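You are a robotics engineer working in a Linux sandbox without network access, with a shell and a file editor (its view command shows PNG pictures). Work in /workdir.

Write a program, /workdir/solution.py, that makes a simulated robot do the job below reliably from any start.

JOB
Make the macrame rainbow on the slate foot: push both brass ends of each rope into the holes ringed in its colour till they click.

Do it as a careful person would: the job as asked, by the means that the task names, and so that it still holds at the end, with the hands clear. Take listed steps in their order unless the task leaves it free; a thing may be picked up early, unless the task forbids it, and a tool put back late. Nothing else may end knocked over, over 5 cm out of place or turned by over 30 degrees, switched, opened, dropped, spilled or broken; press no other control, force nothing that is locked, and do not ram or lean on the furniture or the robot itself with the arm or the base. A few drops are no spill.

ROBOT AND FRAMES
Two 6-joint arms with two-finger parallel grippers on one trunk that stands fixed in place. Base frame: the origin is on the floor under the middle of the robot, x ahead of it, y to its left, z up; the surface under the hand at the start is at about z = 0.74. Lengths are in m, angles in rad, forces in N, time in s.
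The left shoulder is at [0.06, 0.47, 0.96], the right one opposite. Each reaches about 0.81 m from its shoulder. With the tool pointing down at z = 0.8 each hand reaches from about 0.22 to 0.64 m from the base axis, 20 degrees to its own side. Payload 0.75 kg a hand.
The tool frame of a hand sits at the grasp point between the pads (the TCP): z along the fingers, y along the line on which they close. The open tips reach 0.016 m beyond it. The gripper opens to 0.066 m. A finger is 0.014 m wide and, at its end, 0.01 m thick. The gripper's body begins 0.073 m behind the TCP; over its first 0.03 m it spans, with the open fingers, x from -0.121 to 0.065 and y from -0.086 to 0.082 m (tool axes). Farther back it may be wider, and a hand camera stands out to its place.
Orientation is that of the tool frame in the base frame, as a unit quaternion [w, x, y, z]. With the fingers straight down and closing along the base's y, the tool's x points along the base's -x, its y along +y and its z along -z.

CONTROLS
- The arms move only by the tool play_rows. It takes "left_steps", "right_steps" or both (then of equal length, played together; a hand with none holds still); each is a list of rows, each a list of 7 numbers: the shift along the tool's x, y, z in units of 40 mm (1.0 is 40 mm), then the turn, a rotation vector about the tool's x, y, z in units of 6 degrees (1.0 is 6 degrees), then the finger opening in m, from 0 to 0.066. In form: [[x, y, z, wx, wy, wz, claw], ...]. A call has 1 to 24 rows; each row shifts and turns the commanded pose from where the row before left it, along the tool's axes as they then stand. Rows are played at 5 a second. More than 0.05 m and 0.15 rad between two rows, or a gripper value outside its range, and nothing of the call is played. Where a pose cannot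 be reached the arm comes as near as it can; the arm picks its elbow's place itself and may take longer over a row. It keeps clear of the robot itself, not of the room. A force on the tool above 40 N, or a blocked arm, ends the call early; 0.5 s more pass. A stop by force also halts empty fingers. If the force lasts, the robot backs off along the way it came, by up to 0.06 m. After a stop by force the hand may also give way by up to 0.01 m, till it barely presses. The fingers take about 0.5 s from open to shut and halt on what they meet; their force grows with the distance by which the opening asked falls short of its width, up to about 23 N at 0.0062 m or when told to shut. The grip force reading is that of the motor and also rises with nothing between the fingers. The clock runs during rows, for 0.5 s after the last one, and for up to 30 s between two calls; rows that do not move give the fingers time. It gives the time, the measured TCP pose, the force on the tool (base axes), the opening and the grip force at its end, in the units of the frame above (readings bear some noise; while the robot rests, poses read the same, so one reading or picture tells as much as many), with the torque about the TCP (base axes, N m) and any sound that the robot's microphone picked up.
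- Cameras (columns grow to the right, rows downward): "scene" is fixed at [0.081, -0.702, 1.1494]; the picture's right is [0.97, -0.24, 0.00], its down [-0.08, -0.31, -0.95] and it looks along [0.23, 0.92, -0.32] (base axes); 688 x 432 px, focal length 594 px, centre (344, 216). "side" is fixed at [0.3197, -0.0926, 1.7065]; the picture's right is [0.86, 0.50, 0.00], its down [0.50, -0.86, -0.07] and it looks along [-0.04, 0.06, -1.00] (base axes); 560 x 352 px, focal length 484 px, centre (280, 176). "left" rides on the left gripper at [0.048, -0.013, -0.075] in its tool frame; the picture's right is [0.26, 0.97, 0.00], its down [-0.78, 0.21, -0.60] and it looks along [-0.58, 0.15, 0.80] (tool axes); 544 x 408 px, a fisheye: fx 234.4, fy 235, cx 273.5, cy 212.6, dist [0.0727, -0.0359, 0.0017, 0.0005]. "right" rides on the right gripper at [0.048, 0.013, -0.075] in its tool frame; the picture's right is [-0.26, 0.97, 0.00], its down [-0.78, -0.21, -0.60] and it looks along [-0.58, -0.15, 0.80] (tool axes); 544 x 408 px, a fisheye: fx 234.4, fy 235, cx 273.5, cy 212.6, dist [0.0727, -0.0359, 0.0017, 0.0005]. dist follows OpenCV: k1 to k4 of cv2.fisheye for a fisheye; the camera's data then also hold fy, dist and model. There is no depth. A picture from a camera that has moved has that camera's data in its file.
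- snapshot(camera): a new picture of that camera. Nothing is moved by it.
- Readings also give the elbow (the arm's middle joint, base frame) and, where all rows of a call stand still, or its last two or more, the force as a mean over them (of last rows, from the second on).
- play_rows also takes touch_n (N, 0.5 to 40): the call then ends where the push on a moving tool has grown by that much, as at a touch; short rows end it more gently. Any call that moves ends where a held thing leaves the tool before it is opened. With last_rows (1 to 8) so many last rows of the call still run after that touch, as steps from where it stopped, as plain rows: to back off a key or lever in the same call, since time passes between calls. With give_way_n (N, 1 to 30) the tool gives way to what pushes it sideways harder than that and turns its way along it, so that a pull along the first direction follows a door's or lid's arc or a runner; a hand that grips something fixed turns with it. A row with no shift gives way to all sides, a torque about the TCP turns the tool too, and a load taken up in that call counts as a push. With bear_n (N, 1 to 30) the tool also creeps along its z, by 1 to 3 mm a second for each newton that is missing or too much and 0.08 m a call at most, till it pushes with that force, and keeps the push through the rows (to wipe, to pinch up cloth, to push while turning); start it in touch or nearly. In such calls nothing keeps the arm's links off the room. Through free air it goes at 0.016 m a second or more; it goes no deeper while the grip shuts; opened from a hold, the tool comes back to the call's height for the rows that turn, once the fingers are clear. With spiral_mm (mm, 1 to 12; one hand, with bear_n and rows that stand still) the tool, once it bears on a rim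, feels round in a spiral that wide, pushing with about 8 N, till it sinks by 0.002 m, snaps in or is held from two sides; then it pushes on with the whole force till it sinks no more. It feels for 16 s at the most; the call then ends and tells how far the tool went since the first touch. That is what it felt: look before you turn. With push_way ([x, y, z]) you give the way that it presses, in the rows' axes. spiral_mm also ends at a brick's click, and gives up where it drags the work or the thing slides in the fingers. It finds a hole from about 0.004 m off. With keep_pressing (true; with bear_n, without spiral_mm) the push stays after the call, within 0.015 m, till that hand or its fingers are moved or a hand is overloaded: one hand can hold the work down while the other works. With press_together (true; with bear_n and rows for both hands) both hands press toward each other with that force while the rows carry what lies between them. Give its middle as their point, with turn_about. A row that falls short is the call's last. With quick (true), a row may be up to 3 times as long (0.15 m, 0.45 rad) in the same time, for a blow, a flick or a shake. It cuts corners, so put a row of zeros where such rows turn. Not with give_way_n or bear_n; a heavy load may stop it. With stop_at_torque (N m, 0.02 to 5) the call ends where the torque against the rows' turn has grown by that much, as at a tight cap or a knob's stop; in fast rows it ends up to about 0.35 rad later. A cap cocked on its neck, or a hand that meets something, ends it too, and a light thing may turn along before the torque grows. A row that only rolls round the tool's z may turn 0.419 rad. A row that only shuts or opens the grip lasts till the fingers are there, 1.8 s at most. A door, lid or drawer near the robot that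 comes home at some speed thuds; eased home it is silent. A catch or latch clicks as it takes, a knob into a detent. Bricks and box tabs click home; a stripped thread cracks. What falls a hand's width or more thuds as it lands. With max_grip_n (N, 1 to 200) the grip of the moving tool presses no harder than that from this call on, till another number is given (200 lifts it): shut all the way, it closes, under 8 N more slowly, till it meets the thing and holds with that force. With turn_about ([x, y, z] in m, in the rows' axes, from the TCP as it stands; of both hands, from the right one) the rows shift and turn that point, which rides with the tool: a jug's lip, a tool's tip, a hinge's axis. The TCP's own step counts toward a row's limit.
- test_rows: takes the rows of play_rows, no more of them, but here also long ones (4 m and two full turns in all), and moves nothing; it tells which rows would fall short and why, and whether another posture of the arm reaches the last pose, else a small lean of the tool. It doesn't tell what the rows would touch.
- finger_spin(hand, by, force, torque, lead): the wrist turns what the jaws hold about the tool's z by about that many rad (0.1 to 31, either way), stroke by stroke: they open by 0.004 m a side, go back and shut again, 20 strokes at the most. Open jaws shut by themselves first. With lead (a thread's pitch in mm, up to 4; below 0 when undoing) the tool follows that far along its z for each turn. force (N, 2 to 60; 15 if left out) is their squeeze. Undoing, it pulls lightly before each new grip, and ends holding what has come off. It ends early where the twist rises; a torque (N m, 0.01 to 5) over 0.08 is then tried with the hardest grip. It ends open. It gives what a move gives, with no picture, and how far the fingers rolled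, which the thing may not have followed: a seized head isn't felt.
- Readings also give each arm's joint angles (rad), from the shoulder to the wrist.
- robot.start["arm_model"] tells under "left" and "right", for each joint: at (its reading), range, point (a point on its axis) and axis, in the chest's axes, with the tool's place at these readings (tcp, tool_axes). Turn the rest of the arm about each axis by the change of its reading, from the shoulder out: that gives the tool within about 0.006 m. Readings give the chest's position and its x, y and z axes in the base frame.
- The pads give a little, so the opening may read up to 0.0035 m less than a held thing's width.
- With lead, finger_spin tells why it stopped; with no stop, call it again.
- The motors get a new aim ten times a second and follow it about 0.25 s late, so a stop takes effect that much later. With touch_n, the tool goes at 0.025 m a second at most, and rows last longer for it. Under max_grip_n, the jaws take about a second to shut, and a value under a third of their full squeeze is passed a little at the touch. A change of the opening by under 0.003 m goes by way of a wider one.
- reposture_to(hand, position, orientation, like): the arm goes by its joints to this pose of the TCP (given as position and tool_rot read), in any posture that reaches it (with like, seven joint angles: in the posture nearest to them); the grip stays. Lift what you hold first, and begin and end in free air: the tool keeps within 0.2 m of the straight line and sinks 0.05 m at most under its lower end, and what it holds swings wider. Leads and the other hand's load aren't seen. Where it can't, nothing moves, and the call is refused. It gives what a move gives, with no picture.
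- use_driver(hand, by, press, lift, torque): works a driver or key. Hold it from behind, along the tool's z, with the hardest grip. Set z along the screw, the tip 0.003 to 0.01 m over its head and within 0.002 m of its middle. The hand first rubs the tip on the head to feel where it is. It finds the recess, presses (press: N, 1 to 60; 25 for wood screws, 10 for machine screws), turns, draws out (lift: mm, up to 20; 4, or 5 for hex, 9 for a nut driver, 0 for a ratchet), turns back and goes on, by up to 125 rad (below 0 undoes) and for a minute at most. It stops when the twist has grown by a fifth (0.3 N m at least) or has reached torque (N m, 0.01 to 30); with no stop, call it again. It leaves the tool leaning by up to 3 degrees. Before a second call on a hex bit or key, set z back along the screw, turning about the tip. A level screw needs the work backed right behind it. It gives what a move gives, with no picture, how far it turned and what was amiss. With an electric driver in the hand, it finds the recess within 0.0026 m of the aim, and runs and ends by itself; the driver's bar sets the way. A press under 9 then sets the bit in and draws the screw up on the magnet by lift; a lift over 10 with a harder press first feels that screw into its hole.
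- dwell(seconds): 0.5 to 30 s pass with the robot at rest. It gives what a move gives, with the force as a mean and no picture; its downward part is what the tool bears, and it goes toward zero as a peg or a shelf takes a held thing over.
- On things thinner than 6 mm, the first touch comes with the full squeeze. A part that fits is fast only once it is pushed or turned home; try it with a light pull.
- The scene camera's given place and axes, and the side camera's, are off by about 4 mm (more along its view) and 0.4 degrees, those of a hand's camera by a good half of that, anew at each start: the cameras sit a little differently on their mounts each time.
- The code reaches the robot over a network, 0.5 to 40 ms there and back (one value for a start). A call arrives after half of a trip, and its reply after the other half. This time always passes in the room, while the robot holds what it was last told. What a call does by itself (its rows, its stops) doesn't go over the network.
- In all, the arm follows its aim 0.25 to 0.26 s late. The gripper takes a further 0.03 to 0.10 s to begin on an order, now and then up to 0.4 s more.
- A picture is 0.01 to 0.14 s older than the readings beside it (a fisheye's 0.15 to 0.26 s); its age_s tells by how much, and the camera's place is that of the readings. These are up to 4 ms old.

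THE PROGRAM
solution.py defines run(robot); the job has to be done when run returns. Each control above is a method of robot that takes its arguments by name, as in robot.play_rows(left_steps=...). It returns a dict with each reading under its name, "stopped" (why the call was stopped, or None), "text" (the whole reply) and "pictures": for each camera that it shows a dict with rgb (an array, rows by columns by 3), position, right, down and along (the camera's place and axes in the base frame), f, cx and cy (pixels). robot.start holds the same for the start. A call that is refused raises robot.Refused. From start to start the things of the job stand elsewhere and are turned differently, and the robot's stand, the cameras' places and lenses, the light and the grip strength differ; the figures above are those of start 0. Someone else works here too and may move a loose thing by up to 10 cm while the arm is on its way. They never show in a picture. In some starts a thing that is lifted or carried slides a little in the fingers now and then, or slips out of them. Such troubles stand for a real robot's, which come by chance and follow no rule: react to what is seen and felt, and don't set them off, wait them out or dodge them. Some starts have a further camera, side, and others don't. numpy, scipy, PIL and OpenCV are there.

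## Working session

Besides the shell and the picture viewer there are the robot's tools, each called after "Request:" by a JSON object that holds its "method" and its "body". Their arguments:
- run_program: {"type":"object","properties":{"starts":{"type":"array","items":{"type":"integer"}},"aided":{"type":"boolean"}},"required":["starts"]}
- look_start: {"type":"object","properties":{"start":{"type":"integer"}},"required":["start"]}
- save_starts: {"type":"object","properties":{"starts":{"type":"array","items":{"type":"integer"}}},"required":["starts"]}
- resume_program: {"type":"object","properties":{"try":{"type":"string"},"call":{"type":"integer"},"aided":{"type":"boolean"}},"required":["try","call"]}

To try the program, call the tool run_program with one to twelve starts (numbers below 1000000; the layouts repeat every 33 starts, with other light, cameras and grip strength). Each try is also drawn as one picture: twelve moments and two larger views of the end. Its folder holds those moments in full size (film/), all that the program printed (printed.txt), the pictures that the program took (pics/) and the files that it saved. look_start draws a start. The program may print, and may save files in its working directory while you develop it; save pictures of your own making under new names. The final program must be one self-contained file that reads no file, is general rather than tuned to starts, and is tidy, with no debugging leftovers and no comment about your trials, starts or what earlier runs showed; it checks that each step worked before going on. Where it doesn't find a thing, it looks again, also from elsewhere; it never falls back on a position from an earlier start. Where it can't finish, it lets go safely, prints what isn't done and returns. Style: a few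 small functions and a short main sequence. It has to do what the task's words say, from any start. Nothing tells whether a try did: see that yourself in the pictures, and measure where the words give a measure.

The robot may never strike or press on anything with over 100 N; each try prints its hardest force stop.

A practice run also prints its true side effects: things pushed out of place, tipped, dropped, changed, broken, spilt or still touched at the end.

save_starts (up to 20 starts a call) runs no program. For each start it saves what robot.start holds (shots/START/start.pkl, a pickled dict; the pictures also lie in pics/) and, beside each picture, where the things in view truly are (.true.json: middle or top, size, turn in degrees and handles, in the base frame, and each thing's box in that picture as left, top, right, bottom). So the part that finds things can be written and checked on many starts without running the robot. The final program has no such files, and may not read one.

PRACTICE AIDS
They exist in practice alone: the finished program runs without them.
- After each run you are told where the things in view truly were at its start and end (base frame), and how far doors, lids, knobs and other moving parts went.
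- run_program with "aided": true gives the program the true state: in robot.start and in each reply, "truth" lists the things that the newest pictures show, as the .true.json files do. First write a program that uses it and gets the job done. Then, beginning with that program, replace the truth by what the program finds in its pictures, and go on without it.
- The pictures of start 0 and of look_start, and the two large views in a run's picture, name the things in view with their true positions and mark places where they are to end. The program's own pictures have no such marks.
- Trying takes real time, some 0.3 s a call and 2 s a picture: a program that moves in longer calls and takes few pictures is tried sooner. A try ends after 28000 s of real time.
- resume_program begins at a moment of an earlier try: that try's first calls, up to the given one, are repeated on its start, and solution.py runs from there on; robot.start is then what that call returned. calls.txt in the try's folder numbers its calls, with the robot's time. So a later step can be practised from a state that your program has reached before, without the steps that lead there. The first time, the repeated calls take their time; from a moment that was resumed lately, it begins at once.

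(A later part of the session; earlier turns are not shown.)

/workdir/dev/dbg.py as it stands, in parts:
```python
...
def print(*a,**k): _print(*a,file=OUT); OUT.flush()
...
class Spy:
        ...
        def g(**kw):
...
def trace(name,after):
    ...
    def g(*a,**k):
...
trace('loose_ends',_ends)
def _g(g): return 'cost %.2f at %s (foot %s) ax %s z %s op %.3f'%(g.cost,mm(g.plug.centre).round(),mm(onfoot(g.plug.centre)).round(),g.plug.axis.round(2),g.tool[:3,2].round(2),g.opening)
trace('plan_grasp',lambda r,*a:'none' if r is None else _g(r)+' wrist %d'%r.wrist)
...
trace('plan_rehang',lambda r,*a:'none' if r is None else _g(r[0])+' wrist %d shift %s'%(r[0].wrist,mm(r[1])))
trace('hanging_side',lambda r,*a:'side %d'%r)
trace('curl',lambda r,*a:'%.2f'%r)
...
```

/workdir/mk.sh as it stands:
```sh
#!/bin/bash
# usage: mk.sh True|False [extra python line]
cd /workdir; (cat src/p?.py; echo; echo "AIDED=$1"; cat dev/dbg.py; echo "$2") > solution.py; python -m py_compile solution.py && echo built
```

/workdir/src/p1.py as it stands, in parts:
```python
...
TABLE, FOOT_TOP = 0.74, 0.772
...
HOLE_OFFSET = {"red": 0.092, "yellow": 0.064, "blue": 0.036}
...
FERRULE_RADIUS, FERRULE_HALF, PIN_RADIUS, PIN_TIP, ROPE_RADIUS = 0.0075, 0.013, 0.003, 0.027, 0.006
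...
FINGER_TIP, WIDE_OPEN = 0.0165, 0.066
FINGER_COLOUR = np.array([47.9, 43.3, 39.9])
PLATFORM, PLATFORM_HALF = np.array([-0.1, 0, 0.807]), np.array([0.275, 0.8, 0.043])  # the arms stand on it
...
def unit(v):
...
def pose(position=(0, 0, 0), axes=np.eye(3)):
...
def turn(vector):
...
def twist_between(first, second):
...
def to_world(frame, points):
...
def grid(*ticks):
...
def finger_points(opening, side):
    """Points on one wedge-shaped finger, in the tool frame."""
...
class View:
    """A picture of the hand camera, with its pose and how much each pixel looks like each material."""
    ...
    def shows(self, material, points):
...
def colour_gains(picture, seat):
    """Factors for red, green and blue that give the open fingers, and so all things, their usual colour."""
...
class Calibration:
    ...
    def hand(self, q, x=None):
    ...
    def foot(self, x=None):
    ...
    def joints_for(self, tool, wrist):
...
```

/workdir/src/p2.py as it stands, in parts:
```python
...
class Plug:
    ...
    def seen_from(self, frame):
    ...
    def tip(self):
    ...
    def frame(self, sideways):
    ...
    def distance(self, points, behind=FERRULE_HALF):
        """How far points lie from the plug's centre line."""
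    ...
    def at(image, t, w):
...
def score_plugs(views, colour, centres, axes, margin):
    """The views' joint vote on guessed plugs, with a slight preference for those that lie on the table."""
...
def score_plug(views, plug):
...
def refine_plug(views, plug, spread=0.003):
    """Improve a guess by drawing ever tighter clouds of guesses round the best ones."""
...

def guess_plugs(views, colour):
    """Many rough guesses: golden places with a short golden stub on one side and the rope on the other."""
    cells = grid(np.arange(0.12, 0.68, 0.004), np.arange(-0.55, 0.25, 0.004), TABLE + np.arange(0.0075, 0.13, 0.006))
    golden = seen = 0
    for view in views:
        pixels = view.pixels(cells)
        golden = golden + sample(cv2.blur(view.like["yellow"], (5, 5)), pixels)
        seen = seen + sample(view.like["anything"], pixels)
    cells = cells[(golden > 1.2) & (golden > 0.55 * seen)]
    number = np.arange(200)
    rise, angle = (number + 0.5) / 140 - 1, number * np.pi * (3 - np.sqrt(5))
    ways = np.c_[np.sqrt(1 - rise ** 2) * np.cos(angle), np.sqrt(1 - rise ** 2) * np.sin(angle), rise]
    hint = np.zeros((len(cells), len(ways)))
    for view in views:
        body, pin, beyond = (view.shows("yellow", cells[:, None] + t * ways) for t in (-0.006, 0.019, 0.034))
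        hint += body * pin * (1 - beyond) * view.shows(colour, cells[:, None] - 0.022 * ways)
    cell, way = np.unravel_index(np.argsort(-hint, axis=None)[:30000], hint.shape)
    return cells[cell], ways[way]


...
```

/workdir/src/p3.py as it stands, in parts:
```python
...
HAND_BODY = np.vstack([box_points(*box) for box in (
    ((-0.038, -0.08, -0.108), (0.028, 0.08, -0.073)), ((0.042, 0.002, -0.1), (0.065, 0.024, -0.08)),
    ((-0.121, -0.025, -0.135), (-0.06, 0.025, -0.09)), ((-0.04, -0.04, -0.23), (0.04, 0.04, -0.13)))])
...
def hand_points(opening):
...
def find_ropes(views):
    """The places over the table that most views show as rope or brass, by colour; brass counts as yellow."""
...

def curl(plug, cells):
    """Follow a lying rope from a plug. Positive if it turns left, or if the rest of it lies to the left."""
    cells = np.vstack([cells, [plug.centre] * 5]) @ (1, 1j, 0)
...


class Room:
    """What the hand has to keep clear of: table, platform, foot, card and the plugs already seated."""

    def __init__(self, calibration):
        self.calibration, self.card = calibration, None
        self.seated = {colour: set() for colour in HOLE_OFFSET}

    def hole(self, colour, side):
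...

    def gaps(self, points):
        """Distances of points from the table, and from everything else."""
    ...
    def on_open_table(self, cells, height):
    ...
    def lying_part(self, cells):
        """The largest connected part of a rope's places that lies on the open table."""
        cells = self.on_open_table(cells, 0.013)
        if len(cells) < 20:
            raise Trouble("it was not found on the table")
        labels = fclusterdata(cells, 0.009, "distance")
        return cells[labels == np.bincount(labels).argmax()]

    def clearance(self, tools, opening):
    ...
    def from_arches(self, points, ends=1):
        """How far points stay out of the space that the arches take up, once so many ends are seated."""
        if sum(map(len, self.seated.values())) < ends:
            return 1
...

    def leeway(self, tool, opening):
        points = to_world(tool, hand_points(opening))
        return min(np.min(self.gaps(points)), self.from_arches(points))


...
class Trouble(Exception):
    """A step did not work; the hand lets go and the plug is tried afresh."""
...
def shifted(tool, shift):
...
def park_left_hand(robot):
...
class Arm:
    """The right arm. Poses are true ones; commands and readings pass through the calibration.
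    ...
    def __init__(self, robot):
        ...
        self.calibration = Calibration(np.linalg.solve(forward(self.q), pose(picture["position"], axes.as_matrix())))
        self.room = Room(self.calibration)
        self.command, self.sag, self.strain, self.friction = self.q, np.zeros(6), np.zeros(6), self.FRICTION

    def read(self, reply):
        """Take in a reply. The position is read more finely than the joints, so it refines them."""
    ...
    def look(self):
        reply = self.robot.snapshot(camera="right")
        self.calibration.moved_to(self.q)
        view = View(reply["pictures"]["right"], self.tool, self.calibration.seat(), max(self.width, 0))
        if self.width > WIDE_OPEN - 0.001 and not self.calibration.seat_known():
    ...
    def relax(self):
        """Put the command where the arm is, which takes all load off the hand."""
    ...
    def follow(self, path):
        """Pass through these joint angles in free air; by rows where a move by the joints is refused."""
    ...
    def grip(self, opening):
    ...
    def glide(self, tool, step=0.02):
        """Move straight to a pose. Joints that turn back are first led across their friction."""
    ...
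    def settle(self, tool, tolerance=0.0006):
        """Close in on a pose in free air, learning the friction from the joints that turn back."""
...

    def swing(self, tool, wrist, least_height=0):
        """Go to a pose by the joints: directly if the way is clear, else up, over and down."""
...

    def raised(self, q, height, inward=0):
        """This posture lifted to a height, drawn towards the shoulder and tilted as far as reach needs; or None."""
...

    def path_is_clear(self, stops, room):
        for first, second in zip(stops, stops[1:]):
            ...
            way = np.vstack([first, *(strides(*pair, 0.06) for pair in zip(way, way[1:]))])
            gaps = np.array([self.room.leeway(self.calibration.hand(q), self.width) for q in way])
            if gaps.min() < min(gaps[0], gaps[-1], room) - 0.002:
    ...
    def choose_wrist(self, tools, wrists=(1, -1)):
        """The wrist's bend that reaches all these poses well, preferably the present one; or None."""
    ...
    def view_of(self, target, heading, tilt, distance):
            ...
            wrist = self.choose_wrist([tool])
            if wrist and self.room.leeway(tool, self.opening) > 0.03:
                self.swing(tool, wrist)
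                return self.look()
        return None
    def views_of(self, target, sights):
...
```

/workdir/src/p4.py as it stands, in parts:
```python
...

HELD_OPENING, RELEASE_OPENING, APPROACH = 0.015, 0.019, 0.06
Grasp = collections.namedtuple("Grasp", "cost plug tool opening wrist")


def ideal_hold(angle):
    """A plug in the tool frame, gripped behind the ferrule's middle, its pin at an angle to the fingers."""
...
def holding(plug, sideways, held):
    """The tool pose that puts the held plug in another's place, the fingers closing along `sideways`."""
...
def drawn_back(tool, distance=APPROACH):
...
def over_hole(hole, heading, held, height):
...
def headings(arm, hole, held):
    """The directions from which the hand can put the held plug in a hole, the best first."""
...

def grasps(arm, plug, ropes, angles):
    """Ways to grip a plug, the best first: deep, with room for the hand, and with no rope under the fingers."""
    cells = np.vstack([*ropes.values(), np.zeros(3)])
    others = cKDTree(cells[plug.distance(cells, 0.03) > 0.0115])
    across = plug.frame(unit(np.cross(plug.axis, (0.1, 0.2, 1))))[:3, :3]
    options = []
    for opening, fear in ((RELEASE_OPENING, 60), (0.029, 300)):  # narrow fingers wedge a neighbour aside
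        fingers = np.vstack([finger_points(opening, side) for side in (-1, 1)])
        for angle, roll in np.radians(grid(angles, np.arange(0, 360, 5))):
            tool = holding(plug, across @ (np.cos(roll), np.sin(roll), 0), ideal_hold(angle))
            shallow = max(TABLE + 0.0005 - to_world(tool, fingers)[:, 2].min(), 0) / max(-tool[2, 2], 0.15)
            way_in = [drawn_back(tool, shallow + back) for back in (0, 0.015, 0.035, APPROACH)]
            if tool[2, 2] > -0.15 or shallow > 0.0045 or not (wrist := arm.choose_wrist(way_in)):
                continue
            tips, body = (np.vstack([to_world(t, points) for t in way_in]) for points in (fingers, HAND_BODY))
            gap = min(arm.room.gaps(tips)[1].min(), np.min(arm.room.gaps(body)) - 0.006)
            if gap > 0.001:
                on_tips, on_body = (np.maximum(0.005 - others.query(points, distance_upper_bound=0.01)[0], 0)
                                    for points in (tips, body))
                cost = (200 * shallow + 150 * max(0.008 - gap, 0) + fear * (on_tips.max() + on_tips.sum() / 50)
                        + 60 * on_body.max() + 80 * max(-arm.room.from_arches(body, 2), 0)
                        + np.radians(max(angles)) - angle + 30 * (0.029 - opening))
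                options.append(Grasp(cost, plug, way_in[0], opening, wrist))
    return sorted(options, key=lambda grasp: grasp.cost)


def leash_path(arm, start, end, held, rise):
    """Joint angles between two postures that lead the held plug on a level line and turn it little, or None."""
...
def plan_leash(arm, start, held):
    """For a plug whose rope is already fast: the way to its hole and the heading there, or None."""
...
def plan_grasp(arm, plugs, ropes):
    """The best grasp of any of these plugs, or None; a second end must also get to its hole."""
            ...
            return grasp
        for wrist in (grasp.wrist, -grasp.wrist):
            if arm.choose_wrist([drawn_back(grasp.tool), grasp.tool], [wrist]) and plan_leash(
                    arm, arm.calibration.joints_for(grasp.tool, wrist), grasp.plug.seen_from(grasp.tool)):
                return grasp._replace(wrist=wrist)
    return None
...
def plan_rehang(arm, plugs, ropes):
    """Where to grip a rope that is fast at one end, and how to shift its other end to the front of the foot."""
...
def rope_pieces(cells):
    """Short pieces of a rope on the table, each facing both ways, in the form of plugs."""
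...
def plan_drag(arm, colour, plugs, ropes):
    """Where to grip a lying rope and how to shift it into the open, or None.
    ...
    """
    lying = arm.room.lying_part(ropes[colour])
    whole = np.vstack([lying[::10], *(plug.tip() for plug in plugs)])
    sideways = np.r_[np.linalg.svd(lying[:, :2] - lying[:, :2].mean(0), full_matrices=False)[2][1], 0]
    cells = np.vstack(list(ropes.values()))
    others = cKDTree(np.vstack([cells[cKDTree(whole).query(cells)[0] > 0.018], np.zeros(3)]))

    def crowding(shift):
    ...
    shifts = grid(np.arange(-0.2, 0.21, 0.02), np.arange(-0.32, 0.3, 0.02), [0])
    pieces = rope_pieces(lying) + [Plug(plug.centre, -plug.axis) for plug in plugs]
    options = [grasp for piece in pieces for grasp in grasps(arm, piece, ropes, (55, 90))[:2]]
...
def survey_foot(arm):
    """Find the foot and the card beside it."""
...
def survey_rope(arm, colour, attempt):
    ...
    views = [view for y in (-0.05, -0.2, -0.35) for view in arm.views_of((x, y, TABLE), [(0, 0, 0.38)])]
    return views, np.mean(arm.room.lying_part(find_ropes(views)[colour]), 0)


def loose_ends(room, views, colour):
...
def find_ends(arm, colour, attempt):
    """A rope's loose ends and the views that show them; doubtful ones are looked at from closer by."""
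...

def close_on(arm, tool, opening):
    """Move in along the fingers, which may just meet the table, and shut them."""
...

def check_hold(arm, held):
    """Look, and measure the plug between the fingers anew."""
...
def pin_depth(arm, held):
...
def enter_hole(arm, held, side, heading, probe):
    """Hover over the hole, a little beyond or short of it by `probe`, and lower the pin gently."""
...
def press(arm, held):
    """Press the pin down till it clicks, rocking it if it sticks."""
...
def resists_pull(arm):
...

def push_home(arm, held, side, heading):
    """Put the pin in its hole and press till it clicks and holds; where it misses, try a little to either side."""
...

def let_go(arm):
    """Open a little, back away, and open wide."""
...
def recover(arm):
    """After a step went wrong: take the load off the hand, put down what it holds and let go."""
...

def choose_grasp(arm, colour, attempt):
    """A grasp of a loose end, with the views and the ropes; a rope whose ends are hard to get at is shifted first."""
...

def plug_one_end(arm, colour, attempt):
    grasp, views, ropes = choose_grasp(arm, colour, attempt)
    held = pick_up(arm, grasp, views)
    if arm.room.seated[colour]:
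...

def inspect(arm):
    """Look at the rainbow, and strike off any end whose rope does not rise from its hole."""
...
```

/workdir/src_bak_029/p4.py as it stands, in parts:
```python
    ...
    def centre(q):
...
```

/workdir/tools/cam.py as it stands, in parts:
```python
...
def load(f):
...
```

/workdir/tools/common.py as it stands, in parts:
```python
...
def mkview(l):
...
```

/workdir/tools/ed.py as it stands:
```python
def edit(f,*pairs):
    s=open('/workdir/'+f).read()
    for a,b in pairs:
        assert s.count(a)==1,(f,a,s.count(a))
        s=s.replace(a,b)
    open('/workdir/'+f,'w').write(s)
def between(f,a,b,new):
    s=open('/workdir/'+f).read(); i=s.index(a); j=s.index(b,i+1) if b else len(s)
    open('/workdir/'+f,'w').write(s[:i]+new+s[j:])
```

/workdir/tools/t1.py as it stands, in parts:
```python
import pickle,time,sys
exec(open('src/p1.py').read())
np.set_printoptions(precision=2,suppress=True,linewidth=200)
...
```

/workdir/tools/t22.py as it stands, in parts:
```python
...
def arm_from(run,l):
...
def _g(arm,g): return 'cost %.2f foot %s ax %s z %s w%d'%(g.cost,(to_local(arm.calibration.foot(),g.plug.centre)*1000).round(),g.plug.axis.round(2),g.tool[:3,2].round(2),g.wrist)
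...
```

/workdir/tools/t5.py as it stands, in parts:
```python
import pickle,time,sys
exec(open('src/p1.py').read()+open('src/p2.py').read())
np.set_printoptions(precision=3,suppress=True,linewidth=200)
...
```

```bash
cd /workdir; cat > /tmp/e.py <<'E'
exec(open('/workdir/tools/ed.py').read())
edit('src/p1.py',('[47.9, 43.3, 39.9]','[47.3, 42.6, 38.8]'))
edit('src/p2.py',
('''def guess_plugs(''','''def sidestep(view, plug, sideways):
    """How far to one side of its expected place a close view shows a plug."""
    steps = grid(np.linspace(-0.004, 0.004, 17), np.linspace(-0.003, 0.003, 7))
    centres = plug.centre + steps @ [sideways, plug.axis]
    scores = score_plugs([view], plug.colour, centres, np.tile(plug.axis, (len(steps), 1)), 1)
    return sideways * steps[scores > scores.max() - 0.06, 0].mean() * (scores.max() > 0.45)


def guess_plugs('''))
edit('src/p3.py',
('''def curl(plug''','''def lies_across(views, colour, other, cells):
    """Whether another rope shows in the gaps of the rope that lies in these places."""
    xs, ys = (np.arange(low - 0.06, high + 0.06, 0.002) for low, high in zip(cells.min(0)[:2], cells.max(0)[:2]))
    plane = grid(xs, ys, [TABLE + 0.009]).reshape(len(xs), len(ys), 3)
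    disc, areas = cv2.getStructuringElement(cv2.MORPH_ELLIPSE, (15, 15)), []
    for view in views:
        bridged = cv2.erode(cv2.morphologyEx(view.shows(colour, plane), cv2.MORPH_CLOSE, disc), np.ones((2, 2)))
        areas.append(np.sum((bridged > 0.5) & (view.shows(other, plane) > 0.5)))
    return np.median(areas) > 12


def curl(plug'''),
('''    """What the hand has to keep clear of: table, platform, foot, card and the plugs already seated."""
''','''    """What the hand has to keep clear of: table, platform, foot, card and the plugs already seated.

    `unsure` is the hole, if any, where a plug may have been left short of its click;
    `tried` holds the tool poses of the grasps tried since the last plug went home.
    """
'''),
('''        self.calibration, self.card = calibration, None
''','''        self.calibration, self.card, self.unsure, self.tried = calibration, None, None, []
'''),
('''        """The largest connected part of a rope's places that lies on the open table."""
        cells = self.on_open_table(cells, 0.013)
        if len(cells) < 20:
            raise Trouble("it was not found on the table")
''','''        """The largest connected part of a rope's places that lies on the open table, if there is one."""
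        cells = self.on_open_table(cells, 0.024)
        if len(cells) < 20:
            return cells[:0]
'''),
('''        if sum(map(len, self.seated.values())) < ends:''','''        if sum(map(len, self.seated.values())) + bool(self.unsure) < ends:'''),
('''    def leeway(self, tool, opening):
        points = to_world(tool, hand_points(opening))
        return min(np.min(self.gaps(points)), self.from_arches(points))
''','''    def leeway(self, tool, opening, give=0):
        points = to_world(tool, hand_points(opening))
        return min(np.min(self.gaps(points)), self.from_arches(points) + give)

    def repetition(self, tool):
        """How much a grasp resembles those already tried, about 1 for each that is the same."""
        return sum(np.exp(-np.sum((twist_between(tool, tried) / np.repeat([0.015, 0.5], 3)) ** 2))
                   for tried in self.tried)
'''),
('''        self.room = Room(self.calibration)
''','''        self.room, self.gains = Room(self.calibration), colour_gains(picture, self.calibration.mount)
'''),
('''        reply = self.robot.snapshot(camera="right")
''','''        picture = self.robot.snapshot(camera="right")["pictures"]["right"]
        picture = {**picture, "rgb": cv2.transform(np.ascontiguousarray(picture["rgb"]), np.diag(self.gains))}
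'''),
('View(reply["pictures"]["right"], self.tool','View(picture, self.tool'),
('''    def path_is_clear(self, stops, room):''','''    def path_is_clear(self, stops, room, give):'''),
('''self.room.leeway(self.calibration.hand(q), self.width) for''','''self.room.leeway(self.calibration.hand(q), self.width, give) for'''),
('''            if wrist and self.room.leeway(tool, self.opening) > 0.03:
                self.swing(tool, wrist)
''','''            if self.room.leeway(tool, self.opening) > 0.03 and (route := self.route(tool, wrist)):
                self.follow(route)
'''))
between('src/p3.py','    def swing(self','    def raised(self','''    def route(self, tool, wrist, least_height=0):
        """The postures on the way to a pose: direct if the way is clear, else up, over and down; or None."""
        goal = self.calibration.joints_for(tool, wrist) if wrist else None
        if goal is None:
            return None
        for room, give in ((0.027, 0), (0.012, 0), (0.012, 0.02)):
            for inward, height in grid([0, 0.06, 0.12], np.maximum([0, 0.95, 1.0, 1.06], least_height)):
                stops = [self.q, self.raised(self.q, height, inward), self.raised(goal, height, max(inward - 0.06, 0)), goal]
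                if all(q is not None for q in stops) and self.path_is_clear(stops, room, give):
                    return [q for q, after in zip(stops[1:], stops[2:])
                            if min(np.abs(q - after).max(), np.abs(q - self.q).max()) > 0.02] + [goal]
        return None

    def swing(self, tool, wrist, least_height=0):
        route = self.route(tool, wrist, least_height)
        if route is None:
            raise Trouble("no clear way for the hand")
        self.follow(route)

''')
between('src/p4.py','def grasps(arm','def leash_path','''def grasps(arm, plug, ropes, angles):
    """Ways to grip a plug, the best first: deep, with room for the hand, and with no rope under the fingers."""
    cells = np.vstack([*ropes.values(), np.zeros(3)])
    others = cKDTree(cells[plug.distance(cells, 0.03) > 0.0115])
    across = plug.frame(unit(np.cross(plug.axis, (0.1, 0.2, 1))))[:3, :3]
    options = []
    for (opening, aside), (fear, toll) in JAWS.items():
        fingers, fear = np.array([finger_points(opening, side) for side in (-1, 1)]), np.array(fear)
        for angle, roll in np.radians(grid(angles, np.arange(0, 360, 5))):
            tool = holding(plug, across @ (np.cos(roll), np.sin(roll), 0), ideal_hold(angle)) @ pose(aside * Y)
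            shallow = max(TABLE + 0.0005 - to_world(tool, fingers)[..., 2].min(), 0) / max(-tool[2, 2], 0.15)
            way_in = [drawn_back(tool, shallow + back) for back in (0, 0.015, 0.035, APPROACH)]
            if tool[2, 2] > -0.15 or shallow > 0.0045 or not (wrist := arm.choose_wrist(way_in)):
                continue
            tips, body = (np.concatenate([to_world(t, points) for t in way_in], -2) for points in (fingers, HAND_BODY))
            gap = min(arm.room.gaps(np.vstack(tips))[1].min(), np.min(arm.room.gaps(body)) - 0.006)
            if gap > 0.001:
                on_tips, on_body = (np.maximum(0.005 - others.query(points, distance_upper_bound=0.01)[0], 0)
                                    for points in (tips, body))
                cost = (300 * shallow + 150 * max(0.008 - gap, 0) + fear @ (on_tips.max(1) + on_tips.sum(1) / 50)
                        + 60 * on_body.max() + 80 * max(-arm.room.from_arches(body, 2), 0)
                        + np.radians(max(angles)) - angle + toll + 1.5 * arm.room.repetition(way_in[0]))
                options.append(Grasp(cost, plug, way_in[0], opening, wrist))
    return sorted(options, key=lambda grasp: grasp.cost)


''')
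edit('src/p4.py',
('''Grasp = collections''','''# Ways to set the jaws: opening and offset, then the cost of a rope under either finger and of the way itself.
# A finger that hugs the ferrule slides down into the groove beside it and wedges a neighbour aside.
JAWS = {(0.029, 0): ((300, 300), 0), (0.02, 0): ((120, 120), 0.25),
        (0.021, 0.0035): ((50, 300), 0.2), (0.021, -0.0035): ((300, 50), 0.2)}
Grasp = collections'''),
('''        for wrist in (grasp.wrist, -grasp.wrist):
            if arm.choose_wrist([drawn_back(grasp.tool), grasp.tool], [wrist]) and plan_leash(
                    arm, arm.calibration.joints_for(grasp.tool, wrist), grasp.plug.seen_from(grasp.tool)):
''','''        held = grasp.plug.seen_from(grasp.tool)
        held.centre[1] = 0
        for wrist in (grasp.wrist, -grasp.wrist):
            if (arm.choose_wrist([drawn_back(grasp.tool), grasp.tool], [wrist])
                    and plan_leash(arm, arm.calibration.joints_for(grasp.tool, wrist), held)):
'''),
('''    lying = arm.room.lying_part(ropes[colour])
    whole = np.vstack([lying[::10], *(plug.tip() for plug in plugs)])
    sideways = np.r_[np.linalg.svd(lying[:, :2] - lying[:, :2].mean(0), full_matrices=False)[2][1], 0]
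''','''    lying = arm.room.lying_part(ropes[colour])
    whole = np.vstack([lying[::10], *((plug.centre, plug.tip()) for plug in plugs)])
    if len(whole) < 2:
        return None
    sideways = np.r_[np.linalg.svd(whole[:, :2] - whole[:, :2].mean(0), full_matrices=False)[2][1], 0]
'''),
('''    pieces = rope_pieces(lying) + [''','''    pieces = rope_pieces(lying[lying[:, 2] < TABLE + 0.013]) + ['''),
('''    return views, np.mean(arm.room.lying_part(find_ropes(views)[colour]), 0)
''','''    lying = arm.room.lying_part(find_ropes(views)[colour])
    return views, lying.mean(0) if len(lying) else to_world(arm.calibration.foot(), -0.03 * X)
'''))
between('src/p4.py','def close_on(','def check_hold','''def close_on(arm, tool, opening, plug=None):
    """Move in along the fingers, which may just meet the table, and shut them. A plug is sighted on the way."""
    arm.opening, arm.clicked = opening, False
    arm.settle(drawn_back(tool, 0.022), 0.0015)
    if plug:
        tool = shifted(tool, sidestep(arm.look(), plug, tool[:3, 1]))
        arm.settle(drawn_back(tool, 0.022), 0.001)
    arm.glide(tool, 0.006)
    arm.relax()
    if np.linalg.norm(arm.tool[:3, 3] - tool[:3, 3]) > 0.007:
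        raise Trouble("something is in the fingers' way")
    arm.grip(0)
    if not (0.0125 < arm.width < 0.0165 if plug else 0.006 < arm.width):
        raise Trouble("the fingers closed on nothing, or on the wrong thing")


def drag_clear(arm, grasp, shift):
    """Grip a rope, raise it a little and draw it to where its ends are easier to get at."""
    arm.room.tried.append(grasp.tool)
    arm.swing(drawn_back(grasp.tool), grasp.wrist)
    close_on(arm, grasp.tool, grasp.opening)
    for step in (shift * Z, shift):
        arm.glide(shifted(grasp.tool, step), 0.01)
    let_go(arm)


def pick_up(arm, grasp, views, fussy):
    """Look at the plug once more from close by and grip it. Returns it in the tool frame."""
    arm.room.tried.append(grasp.tool)
    arm.swing(drawn_back(grasp.tool), grasp.wrist)
    close = arm.look()
    plug = refine_plug(views + [close], grasp.plug, 0.002)
    if score_plug([close], plug) < 0.45 or np.linalg.norm(plug.centre - grasp.plug.centre) > 0.008:
        if fussy:
            raise Trouble("the plug is hidden, or not where it was seen")
        plug = grasp.plug
    tool = holding(plug, grasp.tool[:3, 1], grasp.plug.seen_from(grasp.tool))
    tool[2, 3] += max(TABLE + 0.0005 - to_world(tool, hand_points(grasp.opening))[:, 2].min(), 0)
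    close_on(arm, tool, grasp.opening, plug)
    held = check_hold(arm, plug.seen_from(arm.tool))
    if fussy and held.centre[2] > FINGER_TIP + 0.001:
        raise Trouble("the grip is too shallow")
    return held


''')
between('src/p4.py','def push_home(','def let_go','''def latch(arm, held, side, regripped=False):
    """Press a plug that stands in its hole till it clicks, try it with a light pull and let go."""
    press(arm, held)
    holds = (arm.clicked or regripped) and resists_pull(arm)
    if holds:
        arm.room.seated[held.colour].add(side)
        arm.room.unsure, arm.room.tried = None, []
    arm.relax()
    let_go(arm)
    if not holds:
        raise Trouble("the pin did not go home")


def push_home(arm, held, side, heading):
    """Put the pin in its hole and press it home; where it misses, try a little to either side."""
    for probe in (-0.001, -0.0035, 0.0015, -0.001, -0.006, 0.004):
        home = over_hole(arm.room.hole(held.colour, side), heading, held, -0.014)
        if arm.room.clearance([home], HELD_OPENING) < -0.001:
            raise Trouble("the plug has slid too far between the fingers")
        arm.room.unsure = (held.colour, side)
        held = enter_hole(arm, held, side, heading, probe)
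        if pin_depth(arm, held) > 0.003:
            return latch(arm, held, side)
        arm.relax()
        for _ in range(2):
            arm.glide(shifted(arm.tool, (pin_depth(arm, held) + 0.007) * Z), 0.004)
        held = check_hold(arm, held)
    raise Trouble("the pin did not find its hole")


def press_again(arm, colour, side):
    """Take a fresh hold of a plug that stands in its hole short of the click, and press it home."""
    plug, held = Plug(arm.room.hole(colour, side) + (FERRULE_HALF + 0.003) * Z, -Z, colour), ideal_hold(np.radians(54))
    for heading in headings(arm, arm.room.hole(colour, side), held):
        tool = holding(plug, turn(Z * heading) @ Y, held)
        if wrist := arm.choose_wrist([drawn_back(tool), tool]):
            arm.swing(drawn_back(tool), wrist)
            arm.look()
            tool[:2, 3] += (arm.room.hole(colour, side) - plug.centre)[:2]
            close_on(arm, tool, 0.023)
            held.colour = colour
            return latch(arm, held, side, regripped=True)
    raise Trouble("the hole is out of reach")


''')
between('src/p4.py','def choose_grasp(','def plug_one_end','''def rope_in_the_way(room, colour, plugs, views, ropes):
    """Another loose rope that lies across this one or, once this one is fast, against its loose end; or None."""
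    lying = room.lying_part(ropes[colour])
    for other in (c for c, sides in room.seated.items() if c != colour and not sides):
        if not room.seated[colour] and len(lying) and lies_across(views, colour, other, lying):
            return other
        if room.seated[colour] and plugs and room.tried:
            distances = plugs[0].distance(room.on_open_table(ropes[other], 0.05))
            if np.sum((distances > 0.012) & (distances < 0.03)) > 25:
                return other
    return None


def choose_grasp(arm, colour, attempt):
    """A grasp of a loose end, with the views and the ropes; if that is hard to get at, a rope is shifted first."""
    fast = bool(arm.room.seated[colour])
    for good_enough in (3, np.inf) if fast else (1.2, 2, np.inf):
        plugs, views = find_ends(arm, colour, attempt)
        ropes = find_ropes(views)
        grasp, drag = plan_grasp(arm, plugs, ropes), None
        if good_enough < np.inf and (other := rope_in_the_way(arm.room, colour, plugs, views, ropes)):
            its_plugs, its_views = find_ends(arm, other, attempt)
            drag = plan_drag(arm, other, its_plugs, find_ropes(its_views))
        if not drag and (grasp.cost if grasp else 99) > good_enough:
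            drag = plan_rehang(arm, plugs, ropes) if fast else plan_drag(arm, colour, plugs, ropes)
        if not drag:
            break
        drag_clear(arm, *drag)
    if grasp is None:
        raise Trouble("no loose end can be gripped")
    return grasp, views, ropes


''')
edit('src/p4.py',('held = pick_up(arm, grasp, views)','held = pick_up(arm, grasp, views, fussy=attempt % 3 < 2)'))
between('src/p4.py','def inspect(arm)',None,'''def ropes_rising(arm):
    """Look at the foot. Returns the holes, as colour and side, from which their own rope rises."""
    views = arm.views_of(arm.calibration.foot()[:3, 3], [(20, 45, 0.26), (-10, 45, 0.26)])
    if not views:
        raise Trouble("the foot cannot be looked at")
    stub = grid([0], [-0.003, 0, 0.003], [0.031, 0.035, 0.039])
    return {(colour, side) for colour in HOLE_OFFSET for side in (-1, 1)
            if max(view.shows(colour, arm.room.hole(colour, side) + stub).mean() for view in views) > 0.3}


def inspect(arm):
    """Strike off any end that has come out of its hole, and press home one that was left standing in it."""
    rising = ropes_rising(arm)
    for colour, sides in arm.room.seated.items():
        sides -= {side for side in sides if (colour, side) not in rising}
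    if arm.room.unsure in rising:
        press_again(arm, *arm.room.unsure)
    arm.room.unsure = None


def next_job(room, failures):
    """The outermost rope that still has an end to plug in, with the number of its ends seated; or None."""
    jobs = [(colour, len(sides)) for colour, sides in room.seated.items() if len(sides) < 2]
    return next((job for job in jobs if failures[job] < MOST_FAILURES), None)


def run(robot):
    park_left_hand(robot)
    arm = Arm(robot)
    arm.look()
    failures = collections.Counter()
    while job := next_job(arm.room, failures):
        try:
            if arm.room.card is None:
                survey_foot(arm)
            if arm.room.unsure or failures[job] % 4 == 3:
                inspect(arm)
            if job == next_job(arm.room, failures):
                plug_one_end(arm, job[0], failures[job])
            if len(arm.room.seated[job[0]]) == 2:
                inspect(arm)
        except (Trouble, robot.Refused) as trouble:
            print(f"{job[0]} rope: {trouble}")
            failures[job] += 1
            recover(arm)
    for colour, sides in arm.room.seated.items():
        if len(sides) < 2:
            print(f"Not done: {2 - len(sides)} end(s) of the {colour} rope are not plugged in.")
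''')
edit('src/p4.py',('''HELD_OPENING, RELEASE_OPENING, APPROACH = 0.015, 0.019, 0.06
''','''HELD_OPENING, RELEASE_OPENING, APPROACH = 0.015, 0.019, 0.06
MOST_FAILURES = 12
'''))
edit('dev/dbg.py',("trace('hanging_side'","""trace('sidestep',lambda r,v,p,s:'%.1f score %.2f'%(1000*r@s,score_plug([v],p)))
trace('rope_in_the_way',lambda r,*a:r)
trace('press_again',lambda r,*a:'OK')
trace('hanging_side'"""),
("g.tool[:3,2].round(2),g.opening)","g.tool[:3,2].round(2),g.opening)+' y%.1f'%(1000*g.plug.seen_from(g.tool).centre[1])"))
E
python /tmp/e.py; ./mk.sh True "G['max']=7"
```

```text
built
```

```bash
cd /workdir; cat > /tmp/e.py <<'E'
exec(open('/workdir/tools/ed.py').read())
between('src/p4.py','def inspect(arm)','def next_job','''def inspect(arm):
    """Press home an end that was left standing in its hole, and strike off one that has left a finished arch."""
    rising = ropes_rising(arm)
    if arm.room.unsure in rising:
        press_again(arm, *arm.room.unsure)
    arm.room.unsure = None
    for colour, sides in arm.room.seated.items():
        if len(sides) == 2 and (missing := {side for side in sides if (colour, side) not in rising}):
            sides -= missing
            raise Trouble(f"an end of the {colour} rope has come out")


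''')
edit('src/p4.py',("            if arm.room.unsure or failures[job] % 4 == 3:\n","            if arm.room.unsure:\n"))
E
python /tmp/e.py; ./mk.sh True "G['max']=7"; cat > tools/t25.py <<'E'
exec(open('/workdir/tools/t22.py').read().split("if __name__")[0])
def one(a):
    run,k=a.split(':'); L=load(run); l=L[int(k)]; arm=arm_from(run,l)
    colour=[c for c,s in l['seated'].items() if len(s)<2][0]; views=[mkview(L[i]) for i in l['survey']]
    plugs=loose_ends(arm.room,views,colour); ropes=find_ropes(views); t=time.time(); o=a+' '+colour
    for rep in range(3):
        g=plan_grasp(arm,plugs,ropes)
        o+='\n    %s way %s (%.0fs)'%('none' if g is None else _g(arm,g)+' op %.3f y %.1f'%(g.opening,1000*g.plug.seen_from(g.tool).centre[1]),rope_in_the_way(arm.room,colour,plugs,views,ropes),time.time()-t)
        if g is None: break
        if rep==0: o+=' route %s'%bool(arm.route(drawn_back(g.tool),g.wrist))
        arm.room.tried.append(g.tool)
    return o
for r in Pool(2).imap(one,sys.argv[1:]): print(r,flush=True)
E
python tools/t25.py 030_start10:37 030_start10:52 030_start14:11 030_start19:18 030_start21:9 030_start12:64 030_start4:44 030_start4:56 030_start10:81 030_start0:11
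```

```text
built
030_start10:37 yellow
    cost 1.04 foot [-158.   67.  -24.] ax [0.04 1.   0.  ] z [ 0.09  0.47 -0.88] w1 op 0.021 y 3.5 way None (1s) route True
    cost 1.42 foot [-196.   66.  -25.] ax [-0.03  1.    0.01] z [-0.18  0.47 -0.86] w1 op 0.021 y 3.5 way None (1s)
    cost 2.54 foot [-158.   67.  -24.] ax [0.04 1.   0.  ] z [ 0.09  0.47 -0.88] w1 op 0.021 y 3.5 way None (2s)
030_start10:52 yellow
    cost 0.94 foot [-108.  -59.  -24.] ax [ 0.22  0.97 -0.01] z [ 0.06  0.46 -0.89] w1 op 0.021 y 3.5 way None (1s) route True
    cost 0.98 foot [-91. -66. -25.] ax [ 0.06  1.   -0.02] z [ 0.04  0.57 -0.82] w1 op 0.021 y -3.5 way None (2s)
    cost 2.49 foot [-108.  -59.  -24.] ax [ 0.22  0.97 -0.01] z [ 0.06  0.46 -0.89] w1 op 0.021 y 3.5 way None (3s)
030_start14:11 red
    cost 1.25 foot [-262.   21.  -24.] ax [-0.43  0.9  -0.  ] z [-0.47  0.29 -0.83] w1 op 0.021 y 3.5 way None (0s) route True
    cost 2.75 foot [-262.   21.  -24.] ax [-0.43  0.9  -0.  ] z [-0.47  0.29 -0.83] w1 op 0.021 y 3.5 way None (1s)
    cost 4.10 foot [-262.   21.  -24.] ax [-0.43  0.9  -0.  ] z [-0.44  0.44 -0.78] w1 op 0.021 y 3.5 way None (1s)
030_start19:18 red
    cost 1.11 foot [-177. -109.  -24.] ax [ 0.41  0.91 -0.03] z [ 0.04  0.47 -0.88] w1 op 0.021 y 3.5 way None (0s) route True
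    cost 2.61 foot [-177. -109.  -24.] ax [ 0.41  0.91 -0.03] z [ 0.04  0.47 -0.88] w1 op 0.021 y 3.5 way None (1s)
    cost 3.84 foot [-177. -109.  -24.] ax [ 0.41  0.91 -0.03] z [-0.16  0.56 -0.81] w1 op 0.021 y 3.5 way None (1s)
030_start21:9 red
    cost 1.48 foot [-192.  189.  -24.] ax [ 0.06  1.   -0.02] z [-0.34  0.48 -0.81] w1 op 0.021 y 3.5 way None (0s) route True
    cost 2.98 foot [-192.  189.  -24.] ax [ 0.06  1.   -0.02] z [-0.34  0.48 -0.81] w1 op 0.021 y 3.5 way None (1s)
    cost 4.48 foot [-192.  189.  -24.] ax [ 0.06  1.   -0.02] z [-0.34  0.48 -0.81] w1 op 0.021 y 3.5 way None (2s)
030_start12:64 blue
    cost 0.27 foot [-125.  -26.  -23.] ax [-0.15  0.99 -0.05] z [-0.02  0.43 -0.9 ] w1 op 0.029 y 0.0 way None (1s) route True
    cost 1.47 foot [-87. -12. -22.] ax [-0.2   0.98 -0.05] z [ 0.44  0.53 -0.73] w1 op 0.021 y -3.5 way None (3s)
    cost 1.58 foot [-125.  -26.  -23.] ax [-0.15  0.99 -0.05] z [ 0.41  0.5  -0.77] w-1 op 0.021 y -3.5 way None (4s)
030_start4:44 yellow
    cost 0.55 foot [-148.   58.  -24.] ax [ 0.02  1.   -0.02] z [ 0.    0.46 -0.89] w1 op 0.021 y -3.5 way blue (1s) route True
    cost 0.60 foot [-191.   56.  -24.] ax [ 0.04  1.   -0.02] z [ 0.01  0.45 -0.89] w1 op 0.021 y 3.5 way blue (2s)
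    cost 2.05 foot [-148.   58.  -24.] ax [ 0.02  1.   -0.02] z [ 0.    0.46 -0.89] w1 op 0.021 y -3.5 way blue (2s)
030_start4:56 yellow
    cost 2.48 foot [-49.  11.  -5.] ax [-0.26  0.06 -0.96] z [ 0.73  0.07 -0.68] w1 op 0.020 y 0.0 way None (1s) route True
    cost 3.81 foot [-49.  11.  -5.] ax [-0.26  0.06 -0.96] z [ 0.6   0.28 -0.75] w1 op 0.020 y 0.0 way blue (2s)
    cost 4.25 foot [-49.  11.  -5.] ax [-0.26  0.06 -0.96] z [ 0.69 -0.24 -0.69] w1 op 0.021 y 3.5 way blue (3s)
030_start10:81 yellow
    cost 4.07 foot [  6. -48.  30.] ax [-0.17 -0.1  -0.98] z [ 0.16  0.79 -0.59] w-1 op 0.020 y 0.0 way None (1s) route True
    cost 5.41 foot [  6. -48.  30.] ax [-0.17 -0.1  -0.98] z [ 0.3   0.74 -0.61] w-1 op 0.020 y 0.0 way None (3s)
    cost 6.83 foot [  6. -48.  30.] ax [-0.17 -0.1  -0.98] z [ 0.01  0.82 -0.57] w-1 op 0.021 y -3.5 way None (4s)
030_start0:11 red
    cost 2.66 foot [-313.  -32.  -19.] ax [-0.29  0.93 -0.24] z [-0.73  0.11 -0.68] w1 op 0.020 y 0.0 way yellow (0s) route True
    cost 4.16 foot [-313.  -32.  -19.] ax [-0.29  0.93 -0.24] z [-0.73  0.11 -0.68] w1 op 0.020 y 0.0 way yellow (1s)
    cost 5.57 foot [-313.  -32.  -19.] ax [-0.29  0.93 -0.24] z [-0.55  0.12 -0.82] w1 op 0.021 y -3.5 way yellow (2s)
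```

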